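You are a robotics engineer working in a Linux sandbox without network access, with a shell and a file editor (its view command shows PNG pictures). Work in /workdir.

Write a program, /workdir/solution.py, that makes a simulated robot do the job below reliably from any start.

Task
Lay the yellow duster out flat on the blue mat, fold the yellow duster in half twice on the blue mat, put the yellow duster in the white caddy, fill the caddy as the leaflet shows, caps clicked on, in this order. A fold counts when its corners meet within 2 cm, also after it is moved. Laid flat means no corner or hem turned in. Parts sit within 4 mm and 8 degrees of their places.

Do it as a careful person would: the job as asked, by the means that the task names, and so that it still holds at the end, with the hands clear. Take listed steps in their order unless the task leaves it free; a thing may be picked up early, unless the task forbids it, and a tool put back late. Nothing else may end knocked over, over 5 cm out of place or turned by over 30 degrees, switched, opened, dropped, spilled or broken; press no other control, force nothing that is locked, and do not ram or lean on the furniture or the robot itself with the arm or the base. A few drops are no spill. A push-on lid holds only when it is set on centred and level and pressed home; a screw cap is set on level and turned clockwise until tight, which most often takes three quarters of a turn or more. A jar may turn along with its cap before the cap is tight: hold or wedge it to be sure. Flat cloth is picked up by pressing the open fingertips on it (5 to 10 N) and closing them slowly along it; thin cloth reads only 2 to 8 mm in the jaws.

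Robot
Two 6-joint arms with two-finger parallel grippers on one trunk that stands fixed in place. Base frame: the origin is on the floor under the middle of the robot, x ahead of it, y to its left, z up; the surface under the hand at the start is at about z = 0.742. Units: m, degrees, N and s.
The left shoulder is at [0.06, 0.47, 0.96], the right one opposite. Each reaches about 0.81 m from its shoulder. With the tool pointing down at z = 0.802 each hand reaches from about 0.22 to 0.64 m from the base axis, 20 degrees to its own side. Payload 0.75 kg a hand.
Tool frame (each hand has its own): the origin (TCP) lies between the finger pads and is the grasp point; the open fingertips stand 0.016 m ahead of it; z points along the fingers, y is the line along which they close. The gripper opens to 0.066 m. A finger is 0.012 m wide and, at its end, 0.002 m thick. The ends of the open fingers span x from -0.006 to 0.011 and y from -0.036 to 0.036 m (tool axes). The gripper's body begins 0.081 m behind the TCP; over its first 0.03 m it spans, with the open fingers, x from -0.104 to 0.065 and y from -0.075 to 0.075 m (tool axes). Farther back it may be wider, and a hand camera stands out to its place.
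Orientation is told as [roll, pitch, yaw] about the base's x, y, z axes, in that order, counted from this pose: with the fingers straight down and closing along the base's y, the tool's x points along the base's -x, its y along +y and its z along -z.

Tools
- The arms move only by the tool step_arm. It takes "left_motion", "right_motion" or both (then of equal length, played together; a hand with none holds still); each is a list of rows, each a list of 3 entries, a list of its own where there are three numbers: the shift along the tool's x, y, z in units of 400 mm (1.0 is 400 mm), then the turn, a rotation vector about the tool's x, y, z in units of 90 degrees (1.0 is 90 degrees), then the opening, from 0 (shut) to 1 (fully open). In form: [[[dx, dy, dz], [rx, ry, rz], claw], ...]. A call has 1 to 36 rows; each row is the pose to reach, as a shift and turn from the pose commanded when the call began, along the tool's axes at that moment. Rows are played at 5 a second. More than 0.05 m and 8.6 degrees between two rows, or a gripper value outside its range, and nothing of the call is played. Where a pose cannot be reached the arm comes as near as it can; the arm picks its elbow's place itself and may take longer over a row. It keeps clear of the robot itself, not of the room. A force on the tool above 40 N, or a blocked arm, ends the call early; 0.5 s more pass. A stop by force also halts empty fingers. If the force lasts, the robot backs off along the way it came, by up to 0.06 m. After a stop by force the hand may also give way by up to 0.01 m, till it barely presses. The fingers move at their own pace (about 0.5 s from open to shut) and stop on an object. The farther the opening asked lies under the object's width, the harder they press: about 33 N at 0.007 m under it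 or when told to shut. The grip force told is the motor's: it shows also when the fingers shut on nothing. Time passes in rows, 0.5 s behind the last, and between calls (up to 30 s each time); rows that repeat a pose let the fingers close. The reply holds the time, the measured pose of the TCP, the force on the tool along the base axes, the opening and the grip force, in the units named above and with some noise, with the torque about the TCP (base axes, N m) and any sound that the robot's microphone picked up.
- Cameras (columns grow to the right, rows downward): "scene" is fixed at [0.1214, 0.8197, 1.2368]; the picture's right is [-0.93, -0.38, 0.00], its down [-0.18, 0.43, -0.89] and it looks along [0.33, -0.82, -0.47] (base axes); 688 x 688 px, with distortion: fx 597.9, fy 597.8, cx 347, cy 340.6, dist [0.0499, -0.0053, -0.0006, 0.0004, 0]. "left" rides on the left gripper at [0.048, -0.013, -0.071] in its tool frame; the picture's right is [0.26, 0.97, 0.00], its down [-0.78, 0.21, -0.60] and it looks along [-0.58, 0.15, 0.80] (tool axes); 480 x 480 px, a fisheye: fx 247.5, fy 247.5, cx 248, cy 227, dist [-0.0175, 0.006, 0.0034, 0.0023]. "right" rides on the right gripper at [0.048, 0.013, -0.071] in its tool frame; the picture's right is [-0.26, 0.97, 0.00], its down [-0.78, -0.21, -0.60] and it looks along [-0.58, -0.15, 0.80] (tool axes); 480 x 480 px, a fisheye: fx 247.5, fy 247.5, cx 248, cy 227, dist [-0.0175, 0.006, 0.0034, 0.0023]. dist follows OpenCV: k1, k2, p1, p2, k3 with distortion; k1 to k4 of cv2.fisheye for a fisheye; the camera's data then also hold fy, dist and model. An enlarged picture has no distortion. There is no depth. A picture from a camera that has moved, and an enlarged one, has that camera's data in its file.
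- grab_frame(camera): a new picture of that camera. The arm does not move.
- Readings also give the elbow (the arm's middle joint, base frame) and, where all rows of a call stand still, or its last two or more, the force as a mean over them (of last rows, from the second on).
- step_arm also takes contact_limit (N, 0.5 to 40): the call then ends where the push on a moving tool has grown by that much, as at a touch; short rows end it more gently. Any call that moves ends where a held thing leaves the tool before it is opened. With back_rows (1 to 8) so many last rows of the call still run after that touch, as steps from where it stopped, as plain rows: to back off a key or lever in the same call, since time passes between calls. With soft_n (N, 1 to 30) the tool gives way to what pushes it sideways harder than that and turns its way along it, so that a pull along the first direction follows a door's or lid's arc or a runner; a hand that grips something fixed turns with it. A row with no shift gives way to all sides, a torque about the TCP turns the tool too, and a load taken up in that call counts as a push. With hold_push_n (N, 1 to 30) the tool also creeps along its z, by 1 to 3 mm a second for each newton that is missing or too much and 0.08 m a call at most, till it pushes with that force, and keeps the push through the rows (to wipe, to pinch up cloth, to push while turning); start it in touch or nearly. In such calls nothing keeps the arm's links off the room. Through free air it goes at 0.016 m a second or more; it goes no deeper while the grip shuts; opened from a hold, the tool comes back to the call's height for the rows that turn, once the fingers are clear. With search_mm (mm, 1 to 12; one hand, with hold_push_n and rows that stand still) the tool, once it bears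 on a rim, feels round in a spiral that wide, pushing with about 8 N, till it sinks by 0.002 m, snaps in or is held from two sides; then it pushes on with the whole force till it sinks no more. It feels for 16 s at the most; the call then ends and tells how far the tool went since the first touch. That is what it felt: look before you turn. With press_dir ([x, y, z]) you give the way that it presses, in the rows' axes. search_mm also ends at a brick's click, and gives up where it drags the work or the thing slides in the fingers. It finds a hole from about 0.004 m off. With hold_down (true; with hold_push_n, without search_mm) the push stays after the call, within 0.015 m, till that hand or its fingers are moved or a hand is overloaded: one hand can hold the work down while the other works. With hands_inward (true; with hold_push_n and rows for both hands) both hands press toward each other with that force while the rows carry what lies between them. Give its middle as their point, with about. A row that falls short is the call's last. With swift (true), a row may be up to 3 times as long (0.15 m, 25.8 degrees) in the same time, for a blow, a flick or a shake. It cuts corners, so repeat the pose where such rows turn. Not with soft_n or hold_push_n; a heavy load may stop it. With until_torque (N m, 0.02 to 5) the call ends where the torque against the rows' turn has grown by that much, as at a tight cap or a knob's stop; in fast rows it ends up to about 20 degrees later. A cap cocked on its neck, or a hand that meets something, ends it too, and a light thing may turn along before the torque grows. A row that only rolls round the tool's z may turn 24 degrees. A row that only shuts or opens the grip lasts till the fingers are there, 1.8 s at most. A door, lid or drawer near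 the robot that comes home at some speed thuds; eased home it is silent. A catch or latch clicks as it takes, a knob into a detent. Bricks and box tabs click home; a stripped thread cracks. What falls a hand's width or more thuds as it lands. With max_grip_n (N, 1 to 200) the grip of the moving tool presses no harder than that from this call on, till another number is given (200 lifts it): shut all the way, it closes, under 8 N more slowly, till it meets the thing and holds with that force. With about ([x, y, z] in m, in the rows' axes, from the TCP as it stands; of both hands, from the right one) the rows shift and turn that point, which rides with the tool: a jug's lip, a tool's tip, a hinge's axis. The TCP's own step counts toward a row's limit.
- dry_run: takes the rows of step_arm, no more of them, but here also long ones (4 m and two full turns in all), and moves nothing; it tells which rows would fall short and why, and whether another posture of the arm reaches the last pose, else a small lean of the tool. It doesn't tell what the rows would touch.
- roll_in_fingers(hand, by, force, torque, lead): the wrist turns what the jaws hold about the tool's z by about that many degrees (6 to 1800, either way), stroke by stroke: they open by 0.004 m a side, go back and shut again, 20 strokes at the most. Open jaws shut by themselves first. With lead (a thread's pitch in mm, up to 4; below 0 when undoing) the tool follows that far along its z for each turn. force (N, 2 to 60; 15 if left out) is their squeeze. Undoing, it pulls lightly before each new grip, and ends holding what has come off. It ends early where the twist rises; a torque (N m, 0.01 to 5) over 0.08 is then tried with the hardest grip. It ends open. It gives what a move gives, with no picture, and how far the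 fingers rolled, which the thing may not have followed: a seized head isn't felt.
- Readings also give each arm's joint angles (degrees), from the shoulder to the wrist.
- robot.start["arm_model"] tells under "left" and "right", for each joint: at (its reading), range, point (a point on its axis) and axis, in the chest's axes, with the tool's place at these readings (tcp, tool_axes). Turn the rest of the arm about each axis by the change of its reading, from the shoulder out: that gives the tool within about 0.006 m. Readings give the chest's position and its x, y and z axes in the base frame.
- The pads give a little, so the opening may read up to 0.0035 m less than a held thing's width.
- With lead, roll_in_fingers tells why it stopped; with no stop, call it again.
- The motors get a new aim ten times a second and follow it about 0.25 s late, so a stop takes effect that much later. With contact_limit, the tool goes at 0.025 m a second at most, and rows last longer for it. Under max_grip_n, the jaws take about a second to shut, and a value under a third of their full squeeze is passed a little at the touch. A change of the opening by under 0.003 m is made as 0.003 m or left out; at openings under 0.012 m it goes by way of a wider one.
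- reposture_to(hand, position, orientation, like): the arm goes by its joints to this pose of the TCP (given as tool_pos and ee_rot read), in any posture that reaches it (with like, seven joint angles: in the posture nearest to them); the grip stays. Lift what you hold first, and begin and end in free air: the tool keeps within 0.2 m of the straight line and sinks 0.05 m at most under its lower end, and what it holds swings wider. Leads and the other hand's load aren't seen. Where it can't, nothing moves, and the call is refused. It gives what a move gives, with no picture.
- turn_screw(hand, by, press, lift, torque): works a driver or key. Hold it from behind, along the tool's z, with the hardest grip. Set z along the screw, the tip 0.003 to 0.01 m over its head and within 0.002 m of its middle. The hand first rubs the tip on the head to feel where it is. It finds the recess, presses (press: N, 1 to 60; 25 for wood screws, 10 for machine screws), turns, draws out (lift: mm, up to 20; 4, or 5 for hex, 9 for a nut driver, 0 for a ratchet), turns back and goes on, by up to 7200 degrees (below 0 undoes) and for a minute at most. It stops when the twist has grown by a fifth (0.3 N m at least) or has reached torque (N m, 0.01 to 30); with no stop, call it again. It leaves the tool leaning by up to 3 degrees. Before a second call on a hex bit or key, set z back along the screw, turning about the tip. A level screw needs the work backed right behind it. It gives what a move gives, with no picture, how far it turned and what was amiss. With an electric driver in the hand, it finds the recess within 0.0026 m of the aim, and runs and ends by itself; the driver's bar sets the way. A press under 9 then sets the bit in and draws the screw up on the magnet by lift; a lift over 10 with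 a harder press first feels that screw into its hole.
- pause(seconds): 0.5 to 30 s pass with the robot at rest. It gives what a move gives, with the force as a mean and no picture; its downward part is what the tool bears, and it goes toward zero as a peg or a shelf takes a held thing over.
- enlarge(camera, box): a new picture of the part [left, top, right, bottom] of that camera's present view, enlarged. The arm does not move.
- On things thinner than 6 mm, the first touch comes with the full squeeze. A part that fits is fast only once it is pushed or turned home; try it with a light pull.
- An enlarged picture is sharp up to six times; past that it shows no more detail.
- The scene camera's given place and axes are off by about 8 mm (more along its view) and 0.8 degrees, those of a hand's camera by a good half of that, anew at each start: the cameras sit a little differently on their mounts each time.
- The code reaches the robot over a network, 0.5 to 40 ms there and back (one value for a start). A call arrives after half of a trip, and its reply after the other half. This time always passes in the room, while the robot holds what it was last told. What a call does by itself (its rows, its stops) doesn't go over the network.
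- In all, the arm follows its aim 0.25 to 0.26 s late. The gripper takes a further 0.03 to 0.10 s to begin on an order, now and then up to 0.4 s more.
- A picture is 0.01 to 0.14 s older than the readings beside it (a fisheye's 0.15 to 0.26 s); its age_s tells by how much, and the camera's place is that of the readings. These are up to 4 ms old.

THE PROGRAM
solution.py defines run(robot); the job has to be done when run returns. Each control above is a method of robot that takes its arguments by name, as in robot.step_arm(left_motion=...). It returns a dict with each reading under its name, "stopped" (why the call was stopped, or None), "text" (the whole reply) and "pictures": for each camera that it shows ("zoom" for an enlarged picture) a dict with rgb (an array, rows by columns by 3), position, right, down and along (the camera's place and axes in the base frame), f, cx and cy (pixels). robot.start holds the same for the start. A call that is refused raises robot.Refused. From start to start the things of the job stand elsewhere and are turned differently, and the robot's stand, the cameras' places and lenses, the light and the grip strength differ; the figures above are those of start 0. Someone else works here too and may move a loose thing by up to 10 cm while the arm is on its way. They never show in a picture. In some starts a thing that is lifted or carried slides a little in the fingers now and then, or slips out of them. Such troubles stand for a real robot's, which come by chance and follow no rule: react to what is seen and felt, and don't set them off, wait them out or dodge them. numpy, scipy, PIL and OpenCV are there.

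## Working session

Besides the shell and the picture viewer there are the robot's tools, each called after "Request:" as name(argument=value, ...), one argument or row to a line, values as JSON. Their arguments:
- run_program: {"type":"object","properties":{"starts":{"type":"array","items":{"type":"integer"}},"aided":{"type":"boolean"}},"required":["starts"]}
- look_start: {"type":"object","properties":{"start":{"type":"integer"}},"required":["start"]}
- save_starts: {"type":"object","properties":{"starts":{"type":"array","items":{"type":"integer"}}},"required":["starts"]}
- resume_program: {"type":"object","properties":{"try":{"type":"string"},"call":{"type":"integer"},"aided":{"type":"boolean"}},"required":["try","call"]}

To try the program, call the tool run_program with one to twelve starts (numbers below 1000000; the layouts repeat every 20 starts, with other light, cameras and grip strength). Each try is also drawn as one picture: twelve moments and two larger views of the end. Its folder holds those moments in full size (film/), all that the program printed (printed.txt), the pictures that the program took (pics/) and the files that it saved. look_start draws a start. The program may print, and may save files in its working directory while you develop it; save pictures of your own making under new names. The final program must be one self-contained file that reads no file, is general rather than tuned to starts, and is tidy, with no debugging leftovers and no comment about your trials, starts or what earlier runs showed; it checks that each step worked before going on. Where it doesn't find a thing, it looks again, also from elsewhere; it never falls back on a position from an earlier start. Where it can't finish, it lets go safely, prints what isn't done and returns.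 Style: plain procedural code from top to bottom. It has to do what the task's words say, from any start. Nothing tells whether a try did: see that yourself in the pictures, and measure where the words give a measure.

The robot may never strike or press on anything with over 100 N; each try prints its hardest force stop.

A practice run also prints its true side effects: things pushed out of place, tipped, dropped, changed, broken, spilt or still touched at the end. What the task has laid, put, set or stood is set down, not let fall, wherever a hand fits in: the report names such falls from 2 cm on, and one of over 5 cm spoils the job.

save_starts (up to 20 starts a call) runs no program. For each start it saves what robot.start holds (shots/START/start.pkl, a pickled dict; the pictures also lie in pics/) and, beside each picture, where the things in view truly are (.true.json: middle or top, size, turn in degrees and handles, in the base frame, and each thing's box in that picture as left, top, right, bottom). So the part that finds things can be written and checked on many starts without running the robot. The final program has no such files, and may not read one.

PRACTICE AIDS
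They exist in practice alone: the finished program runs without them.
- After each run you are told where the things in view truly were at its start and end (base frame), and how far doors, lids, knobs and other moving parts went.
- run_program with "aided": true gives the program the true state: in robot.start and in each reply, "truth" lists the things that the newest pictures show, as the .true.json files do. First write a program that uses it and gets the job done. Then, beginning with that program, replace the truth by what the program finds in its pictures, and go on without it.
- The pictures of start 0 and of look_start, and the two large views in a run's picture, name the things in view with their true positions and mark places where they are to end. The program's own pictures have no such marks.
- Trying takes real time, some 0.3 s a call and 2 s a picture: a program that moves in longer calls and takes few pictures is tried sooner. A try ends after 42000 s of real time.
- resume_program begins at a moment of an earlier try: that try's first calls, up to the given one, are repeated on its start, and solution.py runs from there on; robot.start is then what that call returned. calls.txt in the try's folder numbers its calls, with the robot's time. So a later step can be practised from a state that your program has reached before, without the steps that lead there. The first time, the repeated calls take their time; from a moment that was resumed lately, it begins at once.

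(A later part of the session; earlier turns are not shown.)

```bash
cd /workdir; cat src/k_partsee.py; sed -n 1,12p runs/067_start5689/calls.txt; ls runs/067_start5689/pics | grep png | tr '\n' ' '
```

```text
# ---------------------------------------------------------------- seeing the parts

GRAIN = 0.00025


def part_table(name):
    """Signed distance to a part's surface, by height along its axis (from -0.04) and distance from the axis."""
    if name not in S["tables"]:
        heights, radii = np.array(SHAPES[name]).T / 1000
        z, r = np.meshgrid(np.arange(-0.04, 0.16, GRAIN), np.arange(0, 0.06, GRAIN), indexing="ij")
        inside = r < np.interp(z, heights, radii, left=-1, right=-1)
        S["tables"][name] = GRAIN * np.where(inside, 0.5 - ndimage.distance_transform_edt(inside), ndimage.distance_transform_edt(~inside) - 0.5)
    return S["tables"][name]


def off_part(name, place, points):
    """Signed distance from points to a part whose place is its foot and its axis."""
    along = (points - place[0]) @ place[1]
    across = norm(points - place[0] - along[..., None] * place[1])
    beyond = np.hypot(np.maximum(0, np.abs(along - 0.06) - 0.1), np.maximum(0, across - 0.06))
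    return ndimage.map_coordinates(part_table(name), [(along + 0.04) / GRAIN, across / GRAIN], order=1, mode="nearest") + beyond


def middle_of(name, place):
    return place[0] + place[1] * PARTS[name][1] / 2


def off_outline(name, place, eye, directions):
    """By how much rays pass a part; below zero where they go through it."""
    depth, reach = directions @ (middle_of(name, place) - eye), PARTS[name][1] / 2 + 0.01
    for count in (25, 9):
        depths = depth[:, None] + np.linspace(-reach, reach, count)
        offs = off_part(name, place, eye + directions[:, None] * depths[..., None])
        depth, reach = depths[np.arange(len(depth)), offs.argmin(1)], 2 * reach / (count - 1)
    return offs.min(1)


def on_label(name, place, eye, directions):
    """Tells which rays pass a part at the height of its label, whose edges are no outline."""
    bands, lean = COLOURS[name][1:], directions @ place[1]
    height = ((eye - place[0]) @ place[1] - lean * (directions @ (eye - place[0]))) / (1.0001 - lean ** 2)
    return (len(bands) > 1) & (bands[0][1] - 6 < 1000 * height) & (1000 * height < bands[-1][0] + 6)


def colour_mask(view, colour):
    """Where a picture shows a colour. The table, the mat and the caddy are plain; the ground is these and the wooden side table."""
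    if colour not in view:
        h, s, v = hsv(view)
        plain = ((s < 0.3) & (v > 66)) | ((h > 200) & (h < 245) & (s > 0.25) & (v > 40))
        glaring = (h < 34) & (s > 0.45) & (v > 140)
        view[colour] = {"teal": (h > 162) & (h < 194) & (s > 0.38) & (v > 22), "orange": (h > 20) & ((h < 39.5) & (s > 0.62) & (v > 35) | glaring),
                        "red": ((h < 17) | (h > 340)) & (s > 0.36) & (v > 18), "dark": (v < 62) & (s < 0.36),
                        "plain": plain, "ground": plain | ((h > 20) & (h < 48) & (s < 0.43) & (v > 80))}[colour]
    return view[colour]


def outline_rays(view, mask):
    """Rays to the points where a mask borders on the table, the mat or the caddy."""
    contours = [c[:, 0] for c in cv2.findContours(tidy(mask).astype(np.uint8), cv2.RETR_LIST, cv2.CHAIN_APPROX_NONE)[0] if len(c) > 12]
    if not contours:
        return np.zeros((0, 3))
    points = np.vstack(contours)
    gy, gx = np.gradient(cv2.GaussianBlur(mask.astype(np.float32), (0, 0), 2))
    outward = -unit(np.c_[gx[points[:, 1], points[:, 0]], gy[points[:, 1], points[:, 0]]])
    steps = np.arange(-3, 4.1, 0.5)
    lines = points[:, None] + outward[:, None] * steps[:, None]
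    profile = sample(view["rgb"].astype(np.float32), lines)
    change = profile[:, -2:].mean(1) - profile[:, :2].mean(1)
    share = np.clip(((profile - profile[:, :2].mean(1, keepdims=True)) * change[:, None]).sum(2) / (norm(change)[:, None] ** 2 + 1e-6), 0, 1)
    keep = sample(colour_mask(view, "plain").astype(np.float32), lines[:, -2:]).min(1) > 0.6
    return rays(view, (points + outward * (steps[-1] + 0.25 - share.sum(1) * 0.5)[:, None])[keep])


def rings_of(name, place, count=24):
    """Points round a part at each step of its shape."""
    a = unit(np.cross(place[1], [0.3, 0.9, 0.1] if abs(place[1][2]) > 0.5 else UP))
    around = np.outer(np.cos(np.arange(count) * 2 * np.pi / count), a) + np.outer(np.sin(np.arange(count) * 2 * np.pi / count), np.cross(place[1], a))
    return np.array([place[0] + z / 1000 * place[1] + r / 1000 * around for z, r in SHAPES[name]])


def in_well(name, place):
    """Tells whether a part's foot is down in its well."""
    return name in WELLS and "caddy" in S and norm((place[0] - well_floor(name))[:2]) < 0.012 and place[0][2] < RIM_Z - 0.002


def drawn(view, name, place):
    """A picture of a part: 2 where it shows its colour, 1 elsewhere on it, 0 beside it."""
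    sunk = 1000 * (RIM_Z - place[0][2]) if in_well(name, place) else 0
    image = np.zeros(view["rgb"].shape[:2], np.uint8)
    rings = np.round(np.clip(project(view, rings_of(name, place)), -2000, 2000)).astype(np.int32)
    heights = np.array(SHAPES[name])[:, 0]
    for i in np.argsort(-np.abs((heights[1:] + heights[:-1]) / 2000 - (view["p"] - place[0]) @ place[1])):
        coloured = any(max(low, sunk - 3) <= heights[i] and heights[i + 1] <= high for low, high in COLOURS[name][1:])
        cv2.fillConvexPoly(image, cv2.convexHull(rings[i:i + 2].reshape(-1, 2)), 1 + coloured)
    return image


def fit_part(name, views, place, spread, gate=0.008, axes=np.eye(3)):
    """Fit a part's place to its outline. Its middle shifts along and turns about the axes, within about so much each.

    Returns the place, and the share of its coloured skin that is seen where it should be."""
    edges = []
    for view in views:
        mask = colour_mask(view, COLOURS[name][0])
        if name == "blower":
            mask = mask | (colour_mask(view, "dark") & ~grow(finger_mask(view), 4 + int(view["f"] / 60)))
        found = thin_out(outline_rays(view, mask), 1500)
        if in_well(name, place):
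            at_rim = view["p"] + found * ((RIM_Z - view["p"][2]) / found[:, 2:])
            found = found[norm(at_rim[:, :2] - well_floor(name)[:2]) > WELLS[name][1] + 0.003]
        if len(found):
            offs = np.abs(off_outline(name, place, view["p"], found))
            rivals = [np.abs(off_outline(other, there, view["p"], found)) for other, there in S["parts"].items()
                      if other != name and COLOURS[other][0] == COLOURS[name][0]]
            edges.append((view["p"], thin_out(found[offs < np.min(rivals + [np.full(len(offs), gate)], axis=0)], 160)))
    edges = [(eye, found, np.where(on_label(name, place, eye, found), -0.0007, -1)) for eye, found in edges if len(found) > 5]
    spread = np.array(spread, float)

    def placed(x):
        axis = rotvec(axes @ np.radians(x[3:] * spread[3:])) @ place[1]
        return middle_of(name, place) + axes @ (x[:3] * spread[:3]) - axis * PARTS[name][1] / 2, axis

    def errors(x, scale):
        e = np.concatenate([np.maximum(off_outline(name, placed(x), eye, found), least) for eye, found, least in edges])
        return np.r_[np.sign(e) * np.sqrt(np.log1p((e / scale) ** 2)), 2 * x]

    x = np.zeros(6)
    for scale in (gate / 2, 0.0012, 0.0005) if edges else ():
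        x = least_squares(errors, x, args=(scale,), max_nfev=8, ftol=1e-3).x
    return placed(x), skin_share(name, views, placed(x))


def skin_share(name, views, place):
    """Of the part's coloured skin that is not hidden, the share that shows its colour."""
    right = wrong = 0.0
    for view in views:
        skin = ~grow(drawn(view, name, place) < 2, 2)
        for other, there in S["parts"].items():
            if other != name and norm(middle_of(other, there) - view["p"]) < norm(middle_of(name, place) - view["p"]):
                skin &= drawn(view, other, there) == 0
        right += (skin & colour_mask(view, COLOURS[name][0])).sum() / (skin.sum() + 20)
        wrong += (skin & colour_mask(view, "plain")).sum() / (skin.sum() + 20)
    return (right + 0.01) / (right + wrong + 0.02)


def likeness(name, views, place):
    """How well pictures bear a part out at a place: its colour shows on its skin in two of them at least, and not just beside it."""
    marks, shows = [], []
    for view in views:
        body, distance = drawn(view, name, place), norm(middle_of(name, place) - view["p"])
        colour, slack = colour_mask(view, COLOURS[name][0]), int(0.003 * view["f"] / distance) + 1
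        skin, beside = body == 2, grow(body > 0, 3 * slack) & ~grow(body > 0, slack)
        for other, there in S["parts"].items():
            free = ~grow(drawn(view, other, there) > 0, slack)
            skin, beside = skin & free if norm(middle_of(other, there) - view["p"]) < distance else skin, beside & free
        about = grow(colour, slack)
        ground = colour_mask(view, "ground") & ~about
        right, wrong, over = [(a & b).sum() / (a.sum() + 20) for a, b in ((skin, about), (skin, ground), (beside, colour))]
        marks.append(right - wrong - 2 * over)
        shows.append(right)
    return sum(marks) / max(2, sum(abs(mark) > 0.1 for mark in marks)) * min(1.0, sorted(shows)[-2] / 0.4)


def likely_spots(name, views):
    """The spots on the table over which the pictures show most of a part's colour that no other part accounts for."""
    plan, (colour, *bands), score = PLAN[::2, ::2], COLOURS[name], 0
    for view in views:
        taken = [drawn(view, other, place) for other, place in S["parts"].items()]
        sign = (colour_mask(view, colour) - 0.7 * colour_mask(view, "ground")) * (~grow(np.any(taken, axis=0), 1) if taken else 1)
        for height in np.concatenate([np.arange(low + 5, high - 2, 8) for low, high in bands]):
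            score = score + sample(sign.astype(np.float32), project(view, np.dstack([plan, np.full(plan.shape[:2], TABLE_Z + height / 1000)])))
    score = cv2.GaussianBlur(score, (0, 0), PARTS[name][0] / 0.008)
    peaks = (score == ndimage.maximum_filter(score, 11)) & (score > 0)
    return plan[peaks][np.argsort(-score[peaks])[:5]]


def locate_parts(views, names):
    """Search the table for parts, the largest first, and enter those that are found. A cap can be mistaken for the foot of what it goes on."""
    for name in sorted(names, key=lambda name: -PARTS[name][0] * PARTS[name][1]):
        places = [fit_part(name, views, (at_height(xy, ground_at(xy)), UP), (0.005, 0.005, 0, 0, 0, 0))[0] for xy in likely_spots(name, views)]
        marks = [likeness(name, views, place) for place in places]
        if marks: dbg('located', name, [(round(float(m), 2), off_truth(name, p)) for m, p in sorted(zip(marks, places), key=lambda a: -a[0])[:3]])  #DBG
        if marks and max(marks) > (0.65 if name in CAP_ON and CAP_ON[name][0] not in S["parts"] else 0.38):
            S["parts"][name] = places[np.argmax(marks)]


def viewpoint(hand, target, distance, swing=0.0):
    """A pose from which the hand looks at a point from about so far, and from one side if it swings."""
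    for tilt in np.arange(20, 56, 5):
        R = facing(bearing(hand, target) + swing * (60 - tilt) / 40, tilt)
        p = target - distance * R[:, 2]
        p = at_height(p, max(p[2], 0.9))
        if reachable(hand, p, R, 0.01):
            return p, R, JAW
    R = facing(bearing(hand, target), 10)
    return pulled_in(hand, at_height(target, max(target[2] + distance, 0.9)), R), R, JAW


def search_parts(names):
    """Look for parts where they were last, and then all over the table. Tells whether all were found."""
    all_over = S["mat"][:2] + np.array([[0.11, 0.33], [0.03, 0.05], [-0.08, 0.36], [0.2, 0.36], [0.05, -0.28], [-0.1, -0.05]])
    for spot in [S["last seen"][name] for name in names if name in S["last seen"]][:1] + list(all_over):
        hand = "left" if spot[1] > min(S["mat"][1] - 0.08, 0) else "right"
        views, box = [], box_round(spot, 0.19, 0.83)
        for swing in (-55, 0, 55):
            travel({hand: viewpoint(hand, at_height(spot, TABLE_Z), 0.27, swing), OTHER[hand]: rest_pose(OTHER[hand])}, hold=1)
            views.append(look(hand, box))
        locate_parts(views, [name for name in names if name not in S["parts"]])
        if all(name in S["parts"] for name in names):
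            return True
    return False


# ---------------------------------------------------------------- seeing the caddy

WELLS = {"bottle": (0.0785, 0.0191), "tube": (0.030, 0.0163), "brush": (-0.015, 0.0123), "blower": (-0.071, 0.0243)}      # across, radius
WELL_ROW = 0.147                         # from the middle of the tray
TRAY_HALF = 0.102
RIM_Z, FLOOR_Z = 0.770, 0.745


def well_floor(name):
    return at_height(caddy_point([WELL_ROW, WELLS[name][0]]), FLOOR_Z)


def rim_points(wells):
    """Points along the rims of some wells, and the directions across them, in the caddy's plan."""
    ring = direction(np.arange(0, 360, 10)).T
    return np.vstack([[WELL_ROW, WELLS[name][0]] + WELLS[name][1] * ring for name in wells]), np.tile(ring, (len(wells), 1))


def brightness(view):
    """How bright the white things are; not a number on all else."""
    grey = cv2.GaussianBlur(view["rgb"].astype(np.float32), (0, 0), 0.7).min(2) * np.float32(np.mean(S["gain"].get(view["camera"], 1)))
    return np.where(hsv(view)[1] < 0.35, grey, np.float32("nan"))


def fit_caddy(views, caddy, wells, steps):
    """Fit the caddy's place, turn and rim height to the bright rims of its wells. Returns these, and how much the rims stand out.

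    Each step is a spacing, and how many times it is tried to each side in place, in turn and in height."""
    points, across = rim_points(wells)
    lines = np.array([points + o * across for o in (-0.002, 0, 0.002)])
    pivot = points.mean(0)
    images = [brightness(view) for view in views]
    best = np.r_[caddy[:2] + turn_z(caddy[2])[:2, :2] @ pivot, caddy[2:], RIM_Z][:4]
    for step, *counts in steps:
        shifts = np.stack(np.meshgrid(*[np.arange(-count, count + 1) for count in counts[:1] + counts]), -1).reshape(-1, 4)
        tries = best + step * shifts * [1, 1, 1000, 1]
        places = np.array([np.dstack([t[:2] + (lines - pivot) @ turn_z(t[2])[:2, :2].T, np.full(lines.shape[:2], t[3])]) for t in tries])
        scores = np.zeros(len(tries))
        for view, image in zip(views, images):
            seen = sample(image, project(view, places.reshape(3 * len(tries), -1, 3))).reshape(len(tries), 3, -1)
            scores += np.nan_to_num(np.clip(seen[:, 1] - np.fmax(seen[:, 0], seen[:, 2]), -8, 30)).mean(1) / len(views)
        pick = (scores - 0.3 * ((tries[:, 3] - RIM_Z) / 0.002) ** 2).argmax()
        best = tries[pick]
    return np.r_[best[:2] - turn_z(best[2])[:2, :2] @ pivot, best[2:]], scores[pick]


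def locate_caddy(views):
    """Search the table for the caddy. Returns its place and turn, or None."""
    ridges = 0
    for view in views:
        flat = sample(np.nan_to_num(brightness(view)), project(view, np.dstack([PLAN, np.full(PLAN.shape[:2], RIM_Z)])))
        ridges = ridges + np.minimum(cv2.morphologyEx(flat, cv2.MORPH_TOPHAT, disc(3)), 25)
    ridges = cv2.GaussianBlur(ridges, (0, 0), 1) - cv2.GaussianBlur(ridges, (0, 0), 5)
    walls = [(TRAY_HALF + 0.002) * side + np.outer(np.linspace(-0.1, 0.1, 30), side[::-1]) for side in direction(np.arange(0, 360, 90)).T]
    rims, found = np.vstack([rim_points(WELLS)[0]] + walls), []
    for turn in np.arange(-30, 31, 1.0):
        stencil = np.zeros((281, 281), np.float32)
        np.add.at(stencil, tuple(np.round(rims @ turn_z(turn)[:2, :2].T / CELL + 140).astype(int).T), 1)
        score = cv2.filter2D(ridges, -1, stencil, borderType=cv2.BORDER_CONSTANT)
        found.append((score.max(), *PLAN[np.unravel_index(score.argmax(), score.shape)], turn))
    dbg('caddy', (max(found)[1:] - np.r_[S['mat'] + [-.047, -.335, 0]]).round(4), round(max(found)[0] / np.median([f[0] for f in found]), 2))  #DBG
    return np.array(max(found)[1:]) if max(found)[0] > 2.5 * np.median([guess[0] for guess in found]) else None


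def shift_caddy(caddy):
    """Enter a new place of the caddy. What stands in it goes along."""
    for name in S["stowed"]:
        foot, axis = S["parts"][name]
        S["parts"][name] = at_height(caddy, 0) + turn_z(caddy[2] - S["caddy"][2]) @ (foot - at_height(S["caddy"], 0)), axis
    S["caddy"] = caddy[:3]


def find_caddy():
    """Look for the caddy to the right of the mat."""
    spot = S["caddy"][:2] if "caddy" in S else S["mat"][:2] - [0, MAT_HALF[1] + 0.12]
    for shift in ([0, 0], [0.1, 0], [0, -0.1], [-0.05, 0.15]):
        views = []
        for swing in (-25, 25):
            travel({"right": viewpoint("right", at_height(spot + shift, RIM_Z), 0.27, swing), "left": rest_pose("left")}, hold=1)
            views.append(look("right", box_round(spot + shift, 0.22, RIM_Z)))
        caddy = locate_caddy(views)
        if caddy is not None:
            return shift_caddy(caddy)
    raise GiveUp("the caddy was not found")
1 0.8 s reposture_to
2 1.5 s reposture_to
3 3.9 s step_arm
4 3.9 s grab_frame
5 3.9 s grab_frame
6 4.0 s grab_frame
7 6.6 s step_arm
8 6.6 s grab_frame
9 6.6 s grab_frame
10 9.6 s step_arm
11 9.6 s grab_frame
12 9.7 s grab_frame
000_left.png 000_right.png 000_scene.png 004_left.png 005_right.png 006_scene.png 008_left.png 009_right.png 012_left.png 013_right.png 015_left.png 016_right.png 018_left.png 019_right.png 022_left.png 023_right.png 025_left.png 026_right.png 029_zoom.png 031_zoom.png 034_left.png 036_left.png 039_left.png 042_zoom.png 044_zoom.png 060_zoom.png 061_zoom.png 080_zoom.png 081_zoom.png 099_zoom.png 100_zoom.png 119_zoom.png 120_zoom.png 141_zoom.png 142_zoom.png 162_zoom.png 163_zoom.png 184_zoom.png 185_zoom.png 205_zoom.png 206_zoom.png 219_zoom.png 220_zoom.png 222_zoom.png 223_zoom.png 231_zoom.png 232_zoom.png 235_zoom.png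 236_zoom.png 238_zoom.png 248_zoom.png 256_zoom.png 259_zoom.png 271_zoom.png 272_zoom.png 274_zoom.png 278_zoom.png 281_zoom.png 282_zoom.png 284_zoom.png 286_zoom.png 298_zoom.png 300_zoom.png 302_zoom.png 304_zoom.png 306_zoom.png 308_zoom.png 313_left.png 318_zoom.png 320_zoom.png 326_right.png 327_zoom.png 332_right.png 333_zoom.png 336_right.png 340_zoom.png 341_zoom.png 343_zoom.png 350_left.png 355_zoom.png 357_zoom.png 365_zoom.png 366_zoom.png 368_zoom.png 369_zoom.png 372_right.png 376_zoom.png 377_zoom.png 379_zoom.png 381_left.png 383_left.png 386_left.png 388_zoom.png 390_left.png 392_left.png 394_left.png 396_zoom.png 398_left.png 400_left.png 402_left.png 404_zoom.png 407_left.png 409_left.png 411_left.png 413_zoom.png 415_left.png 417_left.png 419_left.png 421_zoom.png 423_left.png 425_left.png 428_left.png 430_zoom.png 432_left.png 434_left.png 436_left.png 438_zoom.png 
```

View /workdir/runs/067_start5689/film.png

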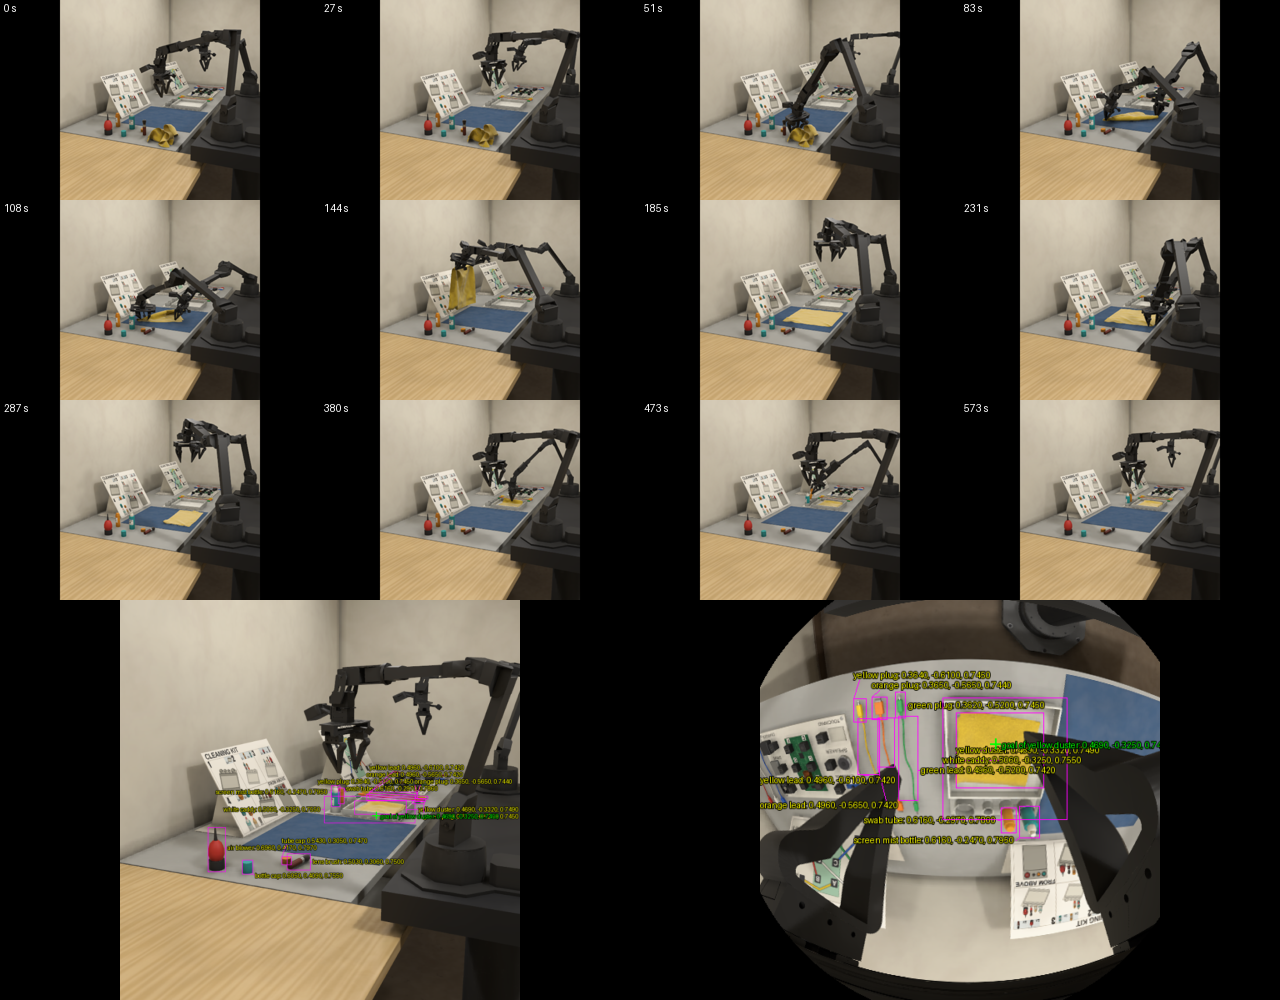

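```bash
cd /workdir; cat src/i_unfold.py; cat src/h_clothdo.py; sed -n 28,75p runs/067_start5689/calls.txt | tr '\n' ';'
```

```text
# ---------------------------------------------------------------- laying the duster out

PATIENCE = 3600                          # after so many seconds the duster is not opened out any more


def by_nearness(corners):
    """The near and the far corners of a quadrangle, each by the hand on its side."""
    turns = [np.roll(corners, -i, 0) for i in range(4)]
    near_left, near_right, far_right, far_left = max(turns, key=lambda c: unit(c[2] + c[3] - c[0] - c[1])[0])
    return {"left": near_left, "right": near_right}, {"left": far_left, "right": far_right}


def is_corner(cloth, point):
    return any(norm(tip["at"] - point) < 0.011 and 60 < tip["angle"] < 120 for tip in cloth["tips"])


def is_hem(cloth, a, b, shortest, straight=0.022):
    return is_corner(cloth, a) and is_corner(cloth, b) and shortest < norm(a - b) < SIDE_LENGTH + 0.02 and bulge(cloth["outline"], a, b) < straight


def is_flat(cloth):
    """A corner or hem that is turned in shortens a side or makes one crooked."""
    sides = list(zip(cloth["corners"], np.roll(cloth["corners"], 1, 0)))
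    crooked = max(bulge(cloth["outline"], a, b) for a, b in sides)
    return cloth["share"] > 0.98 and all(is_hem(cloth, a, b, 0.298 + crooked, 0.012) for a, b in sides)


def is_nearly_flat(cloth):
    corners = cloth["corners"]
    return cloth["share"] > 0.9 and all(norm(a - b) > 0.27 and bulge(cloth["outline"], a, b) < 0.026 for a, b in zip(corners, np.roll(corners, 1, 0)))


def fetch(cloth, toward, attempt):
    """Take the duster by one corner, if it can be the farthest toward a direction, and drag it out on the mat."""
    inset, opening = ((0.022, 0.04), (0.032, 0.05), (0.045, 0.04))[attempt % 3]
    tips = sorted(cloth["tips"], key=lambda tip: 0.0006 * max(0, tip["angle"] - 110) - tip["at"] @ toward)
    for tip in tips + [dict(at=cloth["centre"], inward=-toward)]:
        hands = sorted(HANDS, key=lambda hand: SIDE[hand] * (-0.08 - tip["at"][1]))
        for hand in hands if (tip["at"] + inset * tip["inward"])[0] > S["mat"][0] - MAT_HALF[0] + 0.01 else []:
            for _, goal in corner_options(hand, tip["at"], tip["inward"], inset, opening, 0.3)[:1]:
                snap(cloth, {hand: goal}, 'fetch')  #DBG
                return pinch({hand: goal}) and drag_out(hand)
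    return False


def promise(cloth, a, b, kite):
    """How well the duster should open when it hangs from two tips. What hung lowest last time lies nearest, and is a true corner."""
    length = norm(a["at"] - b["at"])
    sharp = np.prod([np.interp(tip["angle"], [100, 140], [1, 0.5]) for tip in (a, b)])
    if kite:
        return np.exp((length - 0.4) / 0.05) * sharp
    lowest = min(a["at"][0], b["at"][0]) - cloth["outline"][:, 0].min()
    return (sharp * np.exp(-((length - 0.295) / 0.07) ** 2) * np.interp(lowest, [0.01, 0.1], [1, 0.6])
            * np.interp(bulge(cloth["outline"], a["at"], b["at"]), [0.01, 0.06], [1, 0.4]))


def best_pair(cloth, kite, attempt):
    """Poses with which to take the duster by the two tips that promise most, or None.

    Where two corners may lie on each other, the pinch is set back so that it takes the upper one alone."""
    pairs = [(promise(cloth, left, right, kite), left, right) for left in cloth["tips"] for right in cloth["tips"]
             if norm(left["at"] - right["at"]) > 0.15 and abs(wrap(angle_of(left["at"] - right["at"]) - 90)) < 100]
    best = None
    for worth, left, right in sorted(pairs, key=lambda pair: -pair[0]):
        if best is not None and worth < best[0]:
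            break
        skew, options = wrap(angle_of(left["at"] - right["at"]) - 90), {}
        for hand, tip in zip(HANDS, (left, right)):
            doubled = not kite and cloth["share"] < 0.7 and tip["angle"] > 72
            bites = ((0.038, 0.036), (0.055, 0.04), (0.022, 0.036)) if doubled else ((0.025, 0.044), (0.035, 0.05), (0.02, 0.044))
            inset, opening = bites[attempt % 3]
            options[hand] = corner_options(hand, tip["at"], tip["inward"], inset, opening, 0.3, skew - SIDE[hand] * 35)
        found = pair_poses(options)
        if found and (best is None or worth * (1 - 0.03 * found[0]) > best[0]):
            best = worth * (1 - 0.03 * found[0]), found[1]


def spread_away(goals):
    """Lift the duster by two points and lay it down away from the robot; aslant if it hangs by its diagonal."""
    centre = work_centre()
    near = np.array([max(0.27, centre[0] - 0.21), centre[1]])
    if not pinch(goals):
        return False
    hang_up(near, 0.33, 90, 0.02)
    if not still_held():
        return False
    span = stretch(0.39)
    if span < 0.325:
        lay_down(near, centre + [0.15, 0], 0.33, 90, span)
    else:
        carry(line_ways([(near + [0.01, 0.04], 0.27, 62, span)]))
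        lay_down(near + [0.01, 0.04], np.array([centre[0] + 0.07, S["mat"][1] - 0.005]), 0.27, 62, span)
    let_go(HANDS)
    return True


def near_corner_poses(corners, inset, opening, gives=None):
    near, far = by_nearness(corners)
    inward = {h: unit(unit(far[h] - near[h]) + unit(near[OTHER[h]] - near[h])) for h in HANDS}
    found = pair_poses({h: corner_options(h, near[h] + (gives[h] if gives else 0), inward[h], inset, opening, 3) for h in HANDS})
    return found and found[1]


def square_at(centre, turn=0.0):
    return centre + SIDE_LENGTH / 2 * np.array([[-1, -1], [1, -1], [1, 1], [-1, 1]]) @ turn_z(turn)[:2, :2].T


def spread_toward(cloth, attempt):
    """Lift the duster by its near corners, lay it down toward the robot and spread the corners out again."""
    inset, opening, give = 0.018 + 0.004 * (attempt % 2), 0.032 + 0.006 * (attempt % 2), 0.003
    centre, near = work_centre(), by_nearness(cloth["corners"])[0]
    goals = near_corner_poses(cloth["corners"], inset, opening)
    ends = near_corner_poses(square_at(centre), inset, opening, {h: np.array([0, -SIDE[h] * give]) for h in HANDS})
    snap(cloth, goals, 'toward')  #DBG
    if not goals or not ends or not pinch(goals, {h: (give + 0.002) * unit(near[OTHER[h]] - near[h]) for h in HANDS}):
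        return False
    far = np.array([min(centre[0] + 0.21, 0.69), centre[1]])
    span = SIDE_LENGTH - inset * 2 ** 0.5 - 2 * give
    hang_up(far, 0.32, 90, held_span() - span)
    if not still_held():
        return False
    lay_down(far, centre + [inset / 2 ** 0.5 - SIDE_LENGTH / 2 + 0.008, 0], 0.32, 90, span)
    unpinch(ends, {h: np.array([-0.004, SIDE[h] * (give + 0.005)]) for h in HANDS})
    return True


def iron(points, inward, pulls):
    """Skim out over two points of the hem, to knock flat what stands up there, and on the way pull them out."""
    options, runs = {}, {}
    for hand in HANDS:
        for runs[hand] in np.outer([-0.026, -0.014, 0.0], inward[hand]):
            slides = [0.03 * inward[hand], pulls[hand] + runs[hand]]
            options[hand] = corner_options(hand, points[hand], inward[hand], 0.028, STROKING, 0, None, slides)
            if options[hand]:
                break
    found = pair_poses({hand: options[hand] for hand in HANDS if options[hand]})
    dbg('iron', found and list(found[1]), *[(pulls[h] * 1000).round().tolist() for h in HANDS])  #DBG
    if found:
        goals = {h: raised(goal, 0.002) for h, goal in found[1].items()}
        approach({h: slid(goal, 0.03 * inward[h]) for h, goal in goals.items()})
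        move({h: [raised(slid(goal, 0.025 * inward[h]), 0.004), raised(goal, 0.004)] for h, goal in goals.items()}, step=0.012)
        stroke(goals, pulls)
        move({h: [goal, slid(goal, runs[h]), raised(slid(goal, runs[h]), 0.04)] for h, goal in lifted_off(goals, 0.004).items()}, step=0.012)


def smooth(cloth):
    """Stroke the corners, and the sides if they are drawn in, out to where they lie when the duster is flat."""
    corners, centre = cloth["corners"], cloth["corners"].mean(0)
    ideal = square_at(centre, np.degrees(np.angle(((corners - centre) @ [1, 1j] * 1j ** -np.arange(4)).sum())) + 135)
    (near, far), (ideal_near, ideal_far) = by_nearness(corners), by_nearness(ideal)
    across = {h: unit(ideal_near[OTHER[h]] - ideal_near[h]) for h in HANDS}
    waist = {h: edge_at(cloth, centre, across[h]) for h in HANDS}
    lack = SIDE_LENGTH - norm(waist["left"] - waist["right"])
    if lack > 0.012:
        iron(waist, across, {h: -(lack / 2 + 0.003) * across[h] for h in HANDS})
    for row, ideal_row in ((near, ideal_near), (far, ideal_far)):
        inward = {h: unit(centre - row[h]) for h in HANDS}
        iron(row, inward, {h: at_most(ideal_row[h] - row[h] - 0.004 * inward[h], 0.03) for h in HANDS})


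def lay_flat(cloth, toward):
    """Open the duster out, beginning with its corner that lies toward a direction. Returns what is seen of it when it is flat."""
    last, best, idle, spreads, smoothings = None, 0.0, 0 if cloth["share"] > 0.45 else 9, 0, 0
    for step in range(100):
        near, whole = by_nearness(cloth["corners"])[0], on_mat(cloth["corners"])
        best, idle = (cloth["share"], 0) if last and cloth["share"] > best + 0.08 else (best, idle + (last != "smoothed"))
        dbg('STEP', step, last, round(cloth['share'], 3), (norm(cloth['corners'] - np.roll(cloth['corners'], 1, 0)) * 1000).round().tolist(), [int(is_corner(cloth, c)) for c in cloth['corners']], tgaps()); tcloth('step')  #DBG
        if last == "smoothed" and whole and is_flat(cloth):
            return cloth
        if S["reply"]["t"] > PATIENCE:
            break
        if smoothings < 2 and whole and is_nearly_flat(cloth):
            snap(cloth, {}, 'smooth')  #DBG
            smooth(cloth)
            last, spreads, smoothings = "smoothed", spreads + 0.5, smoothings + 1
        elif idle > (8 if cloth["share"] > 0.8 else 5) or not on_mat(cloth["centre"], 0.06):
            last, best, spreads, smoothings = "kite" if fetch(cloth, toward, step) else None, 0.0, 0, 0
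            toward = direction(180 + 40 * (step % 3 - 1)) if last else toward
        elif last != "missed" and spreads < 3 and (
                cloth["share"] > 0.88 and norm(near["left"] - near["right"]) > 0.28
                or cloth["share"] > 0.72 and is_hem(cloth, near["left"], near["right"], 0.285 if last == "laid" else 0.295)):
            last, spreads, smoothings = "spread" if spread_toward(cloth, spreads) else "missed", spreads + 1, 0
        else:
            goals = best_pair(cloth, last == "kite", idle)
            snap(cloth, goals, 'pair')  #DBG
            last, idle = ("laid", idle) if goals and spread_away(goals) else (last, idle + 1)
            spreads = smoothings = 0
        cloth = find_cloth(work_centre() if last else cloth["centre"])
    raise GiveUp("the duster does not lie flat")


# ---------------------------------------------------------------- handling the duster

V = {}  #DBG
CLOTH_GRIP = 18
LAYER = 0.0013
STROKING = 0.01                          # how far the fingers are open for a stroke


def tips_at(xy, z, R, opening):
    return tcp_for(at_height(xy, z), R), R, opening


def yaw_of(R):
    """The heading of a tool, apart from its lean."""
    axis = np.cross(R[:, 2], -UP)
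    upright = rotvec(unit(axis) * np.arccos(np.clip(-R[2, 2], -1, 1))) @ R
    return angle_of(-upright[:, 0])


def pinch_options(hand, xy, ridge, opening, strict=1.0, wish=None, slides=(), tilts=(0, 12, 18, 24, 30, 36, 42)):
    """Poses for a pinch at xy whose ridge runs about along a heading, as (cost, pose), the cheapest first.

    The fingers catch best when they lean. They can also make the given slides from there."""
    options, room = [], obstacles()
    toward, ground = bearing(hand, xy), ground_at(xy)
    shifts = [np.zeros(3)] + [at_height(slide, 0) for slide in slides]
    for off in np.r_[-90:270:15, -7.5, 7.5, 172.5, 187.5]:
        heading = toward + wrap(ridge + off - toward)
        least = least_tilt(hand, [at_height(xy, ground + z) + shift for z in (0.01, 0.06) for shift in shifts], heading, 50, 0.006)
        for tilt in [] if least is None else sorted({max(least, tilt) for tilt in tilts}):
            p, R, _ = goal = tips_at(xy, ground + 0.0055 * np.sin(np.radians(tilt)) - 0.001, facing(heading, tilt), opening)
            clear = min(gap(fine_balls(p + shift, R, opening), room) for shift in shifts + [0.04 * UP])
            if clear > 0.002 and all(reachable(hand, p + shift, R) for shift in shifts):
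                cost = strict * (wrap(off, 180) / 25) ** 2 + ((tilt - 18) / (40 if tilt > 18 else 14)) ** 2 + 2 * max(0, 1 - clear / 0.025) ** 2
                options.append((cost + (wrap(heading - (toward if wish is None else wish)) / 90) ** 2, goal))
    return sorted(options, key=lambda option: option[0])


def corner_options(hand, at, inward, inset, opening, strict=1.0, wish=None, slides=()):
    """The fingers straddle the corner and fold it along its bisector, from which it springs flat again."""
    return pinch_options(hand, at + inset * inward, angle_of(inward), opening, strict, wish, slides)


def pair_poses(options, apart=0.016):
    """The cheapest choice of an option for each hand that keeps the arms apart, as (cost, poses), or None."""
    if len(options) < 2:
        return next(((cost, {hand: goal}) for hand in options for cost, goal in options[hand]), None)
    balls = {hand: [arm_balls(hand, *goal) for _, goal in options[hand][:60]] for hand in HANDS}
    pairs = sorted((options["left"][i][0] + options["right"][j][0], i, j)
                   for i in range(len(balls["left"])) for j in range(len(balls["right"])))
    for cost, i, j in pairs:
        if gap(balls["left"][i], balls["right"][j]) > apart:
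            return cost, {"left": options["left"][i][1], "right": options["right"][j][1]}
    return None


def slid(goal, by):
    return goal[0] + at_height(by, 0), goal[1], goal[2]


def shifted(hands, shifts):
    return {hand: slid(S["aim"][hand], shifts[hand]) for hand in hands}


def press_down(goals, force):
    """From just above, bring the fingertips to bear. Tells whether that went without a stop."""
    settle(list(goals), 0.002, 1)
    return not move({hand: pressed(hand, goal, force) for hand, goal in goals.items()}, step=0.008)


def nip(goals):
    """Draw the pressing fingertips together."""
    for _ in range(3):
        set_jaws({hand: 0.0 for hand in goals}, hold=1, max_grip_n=CLOTH_GRIP)
        if all(width(hand) < 0.0008 or S["reply"][hand + "_grip_force"] > 0.7 * CLOTH_GRIP for hand in goals):
            break
    dbg('nip', *[(h[0], round(np.degrees(np.arccos(-g[1][2, 2]))), round(yaw_of(g[1])), width(h), S['reply'][h + '_grip_force'], (miss(h) * 1000).round().tolist()) for h, g in goals.items()])  #DBG


def approach(goals):
    """Take hands to just above their poses, and an idle hand out of the way."""
    ways = {hand: [raised(goal, 0.05), raised(goal, 0.02), raised(goal, 0.011)] for hand, goal in goals.items()}
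    if all(norm(S["aim"][hand][0] - way[0][0]) < 0.07 and hand not in S["adrift"] for hand, way in ways.items()):
        move(ways)
    else:
        travel({hand: ways.get(hand, rest_pose(hand)) for hand in HANDS})


def take_up(goals):
    """With the fingertips pressed on it, pinch the duster and lift it a little. Tells whether every hand has cloth; if not, all let go."""
    nip(goals)
    missed = {hand: (*goal[:2], goal[2] + 0.008) for hand, goal in goals.items() if not has_cloth(hand)}
    if missed:
        move({hand: (goal[0] + 0.02 * UP,) for hand, goal in missed.items()}, step=0.02)
        set_jaws({hand: goal[2] for hand, goal in missed.items()})
        move({hand: raised(goal, 0.011) for hand, goal in missed.items()}, step=0.02)
        press_down(missed, 10)
        nip(missed)
    if all(has_cloth(hand) for hand in goals):
        move({hand: (at_height(S["aim"][hand][0], goal[0][2] + 0.025), goal[1]) for hand, goal in goals.items()}, step=0.02)
    if all(has_cloth(hand) for hand in goals):
        return True
    dbg('MISSED')  #DBG
    let_go(goals)
    return False


def pinch(goals, gives=None):
    """Press the fingertips down, slide them by what the pinch takes up of the cloth, and take the duster up."""
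    approach(goals)
    if press_down(goals, 6) and gives:
        move(shifted(goals, gives), step=0.006)
    return take_up(goals)


def unpinch(goals, slides=None):
    """Press the held cloth down and spread the fingers on it, so that the ridge between them lies flat again."""
    shut = {hand: (*goal[:2], 0.0) for hand, goal in goals.items()}
    move({hand: raised(goal, 0.011) for hand, goal in shut.items()}, step=0.01)
    press_down(shut, 4)
    set_jaws({hand: goal[2] for hand, goal in goals.items()}, rows=4, hold=1)
    if slides:
        move(shifted(goals, slides), step=0.006)
    move({hand: (S["aim"][hand][0] + 0.045 * UP,) for hand in goals}, step=0.02)


def at_most(vector, length):
    return vector * min(1.0, length / (norm(vector) + 1e-9))


def stroke(goals, slides):
    """From just above, slide the uppermost layer of the duster with the fingertips. Friction in the joints may lift them off on the way."""
    if not press_down(goals, 3.5):
        return
    left, touch = dict(slides), {hand: pose(hand)[0][2] for hand in goals}
    for most in (0.006, 0.012, 0.015, 0.015, 0.015):
        before = {hand: pose(hand)[0] for hand in goals if norm(left[hand]) > 0.0018}
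        if not before or move({hand: raised(slid(S["aim"][hand], at_most(left[hand], most)), min(0.0, touch[hand] + 0.001 - p[2]))
                               for hand, p in before.items()}, step=0.006):
            break
        for hand, p in before.items():
            left[hand] = left[hand] - (pose(hand)[0] - p)[:2] * (pose(hand)[0][2] < touch[hand] + 0.003)
    dbg('stroked', *[(h[0], (slides[h] * 1000).round().tolist(), (left[h] * 1000).round().tolist(), round((touch[h] - goals[h][0][2]) * 1000), round((pose(h)[0][2] - touch[h]) * 1000)) for h in goals])  #DBG


def lifted_off(goals, height):
    """The poses at a height straight over where the hands have got to."""
    return {hand: (at_height(pose(hand)[0], goal[0][2] + height), *goal[1:]) for hand, goal in goals.items()}


def has_cloth(hand):
    return 0.0008 < width(hand) < 0.02


def let_go(hands, opening=0.045):
    """Open the fingers and lift them off."""
    set_jaws({h: opening for h in hands})
    move({h: (S["aim"][h][0] - 0.02 * S["aim"][h][1][:, 2] + 0.04 * UP,) for h in hands}, step=0.03)


def holding(hand, xy, height, yaw, lean=10, swing=0.0):
    """A pose with the shut fingertips at xy, so high over the mat, leaning as nearly so far as the reach allows.

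    It leans away from the shoulder, or with swing that much more toward the tool's own heading."""
    toward = bearing(hand, xy) + swing * wrap(yaw - bearing(hand, xy), 180)
    steepest = None
    for tilt in sorted(np.arange(0, 66, 2.5), key=lambda tilt: abs(tilt - lean)):
        goal = tips_at(xy, MAT_Z + height, facing(toward, tilt, np.clip(wrap(yaw - toward), -150, 150)), 0.0)
        body = hand_balls(goal[0], goal[1], 0.045)
        if steepest is None or (body[:, 2] - body[:, 3])[body[:, 3] > 0.02].min() > MAT_Z + 0.006:
            if reachable(hand, goal[0], goal[1], 0.008):
                return goal
            steepest = goal if steepest is None or goal[1][2, 2] > steepest[1][2, 2] else steepest
    if swing > 0:
        return holding(hand, xy, height, yaw, lean, swing - 0.25)
    if norm(xy - S["shoulder"][hand][:2]) < 0.5:
        steepest = tips_at(xy, MAT_Z + height, facing(toward, 0, np.clip(wrap(yaw - toward), -150, 150)), 0.0)
    p = pulled_in(hand, steepest[0], steepest[1], 0)
    if norm(p - steepest[0]) > 0.004: dbg('short', hand, np.round(xy, 3), round(height, 3), norm(p - steepest[0]).round(3))  #DBG
    return p, steepest[1], 0.0


def carry(ways, step=0.04, **options):
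    """Take the fingertips through waypoints (xy, height, yaw), leaning the hands apart as far as needed."""
    for lean, swing in ((10, 0), (20, 0), (30, 0), (30, 1), (35, 1), (40, 1), (40, 0.5), (45, 1)):
        poses = {hand: [holding(hand, *point, lean, swing) for point in way] for hand, way in ways.items()}
        if way_gap(poses) > 0.015:
            break
    if lean > 10: dbg('lean', lean, swing, way_gap(poses).round(3))  #DBG
    return move(poses, step=step, **options)


def grip_of(hand):
    """Where the fingertips are meant to be, and the tool's heading."""
    p, R, _ = S["aim"][hand]
    return (p + R @ TIP)[:2], yaw_of(R)


def line_ways(marks):
    """Waypoints for two hands that hold a line.

    A mark is the line's middle, height, heading (right to left) and length."""
    (left, left_yaw), (right, right_yaw) = grip_of("left"), grip_of("right")
    first = angle_of(left - right)
    return {hand: [(np.asarray(middle) + SIDE[hand] * span / 2 * direction(heading), height, yaw + wrap(heading - first))
                   for middle, height, heading, span in marks] for hand, yaw in zip(HANDS, (left_yaw, right_yaw))}


def hang_up(middle, height, heading, slack=0.0, **options):
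    """Lift the held line, turn it and take it to a place."""
    left, right = grip_of("left")[0], grip_of("right")[0]
    start, first = (left + right) / 2, angle_of(left - right)
    return carry(line_ways([(start + t * (middle - start), h * height, first + t * wrap(heading - first), norm(left - right) - slack)
                            for t, h in ((0, 0.4), (0.15, 0.75), (0.4, 1), (0.7, 1), (1, 1))]), **options)


def held_span():
    return norm(grip_of("left")[0] - grip_of("right")[0])


def work_centre():
    """Where the middle of the flat duster is to lie: on the mat, in reach of both hands, and away from the parts."""
    slack = MAT_HALF - SIDE_LENGTH / 2 - 0.02
    return S["mat"][:2] + np.clip([0.45 - S["mat"][0], -0.015 - 0.4 * max(0.0, S["mat"][:2].sum() - 0.6)], -slack, slack)


def drag_out(hand):
    """Let the duster hang from one hand, then draw it down along the mat's diagonal."""
    side, centre = SIDE[hand], work_centre()
    start = np.array([max(centre[0] - 0.15, S["mat"][0] - 0.18), centre[1] - side * 0.14])
    for reach in np.arange(0.16, 0.0, -0.02):
        end = centre + [0.15, side * reach]
        if room_gap(holding(hand, end, 0.02, bearing(hand, end))) > 0.04:
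            break
    here, yaw = grip_of(hand)
    other = {OTHER[hand]: [rest_pose(OTHER[hand])] * 3}
    move({hand: [holding(hand, here, h, yaw + t * wrap(bearing(hand, here) - yaw), 35 * t) for h, t in ((0.15, 0.2), (0.3, 0.6), (0.5, 1))], **other})
    if has_cloth(hand):
        move({hand: holding(hand, start, 0.44, bearing(hand, start), 35)}, hold=2)
        points = [(start + t * (end - start), h) for t, h in ((0.4, 0.24), (0.85, 0.05), (1, 0.022))]
        carry({hand: [(xy, h, bearing(hand, xy)) for xy, h in points]})
    held = has_cloth(hand)
    let_go([hand])
    return held


def stretch(most):
    """Draw the hands apart till the duster is taut between them. Returns their distance then."""
    def apart(by, **options):
        return move({h: (S["aim"][h][0] + [0, SIDE[h] * by / 2, 0],) for h in HANDS}, **options)

    apart(0.016, step=0.004)
    if most > held_span() and apart(most - held_span(), step=0.005, contact_limit=5):
        dbg('taut', round(held_span(), 3))  #DBG
        for hand in HANDS:
            find_track(hand)
        return held_span() - 0.006
    return held_span()


def lay_down(start, end, height, heading, span):
    """Draw the hanging duster down from start to end, with the held line clear of what stands about."""
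    room = obstacles()
    for slack, aside in [(slack, aside) for slack in np.arange(0, max(0.001, span - 0.29), 0.02) for aside in (0, 0.012, -0.012, 0.024, -0.024)]:
        ways = line_ways([(start + t * (end - start + [0, aside]), max(0.022, h * height), heading, span - min(1, 1.3 * t) * slack)
                          for t, h in ((0.05, 0.88), (0.45, 0.46), (0.86, 0.11), (1, 0))])
        if span < 0.3 or min(gap(fine_balls(*holding(hand, *point)[:2], 0.045), room) for hand in HANDS for point in ways[hand][1:]) > 0.012:
            break
    carry(ways, step=0.035)
    dbg('laid', round(slack + abs(aside), 3), *[(width(h), (miss(h) * 1000).round().tolist()) for h in HANDS])  #DBG


def still_held():
    """Tells whether both hands still have the duster. If only one has, that one lays it down."""
    holders = [hand for hand in HANDS if has_cloth(hand)]
    if len(holders) < 2:
        dbg('LOST', holders)  #DBG
        let_go([hand for hand in HANDS if hand not in holders])
    if len(holders) == 1:
        drag_out(holders[0])
    return len(holders) == 2
28 29.9 s enlarge;29 34.2 s step_arm;30 34.2 s grab_frame;31 36.8 s step_arm;32 36.9 s grab_frame;33 39.5 s step_arm;34 39.5 s grab_frame;35 45.2 s step_arm;36 45.2 s enlarge;37 47.2 s step_arm;38 47.3 s enlarge;39 50.5 s step_arm;40 51.8 s step_arm;41 53.5 s step_arm;42 56.5 s step_arm;43 57.7 s step_arm;44 60.9 s step_arm;45 64.5 s step_arm;46 68.5 s step_arm;47 69.4 s step_arm;48 70.5 s step_arm;49 73.5 s step_arm;50 73.5 s enlarge;51 73.6 s enlarge;52 77.6 s step_arm;53 78.3 s step_arm;54 79.6 s step_arm;55 83.3 s step_arm;56 84.4 s step_arm;57 88.0 s step_arm;58 89.4 s step_arm;59 91.5 s step_arm;60 93.2 s step_arm;61 96.2 s step_arm;62 97.6 s step_arm;63 98.8 s step_arm;64 102.3 s step_arm;65 102.4 s enlarge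;66 102.4 s enlarge;67 106.3 s step_arm;68 107.0 s step_arm;69 108.4 s step_arm;70 111.4 s step_arm;71 112.6 s step_arm;72 116.4 s step_arm;73 117.7 s step_arm;74 119.1 s step_arm;75 119.8 s reposture_to;
```

```bash
cd /workdir; python3 - <<'E'
from PIL import Image
d='runs/067_start5689/'
ims=[Image.open(d+f).convert('RGB') for f in ['film/02_51s.png','film/03_83s.png']]
ims=[i.crop((80,300,520,600)).resize((660,450)) for i in ims]
ims+= [Image.open(d+'pics/'+f).convert('RGB').resize((440,440)) for f in ['042_zoom.png','044_zoom.png','060_zoom.png']]
W=Image.new('RGB',(1320,890))
W.paste(ims[0],(0,0));W.paste(ims[1],(660,0))
for k in range(3):W.paste(ims[2+k],(440*k,450))
W.save('v/brush67.png')
E
```

```text
(no output)
```

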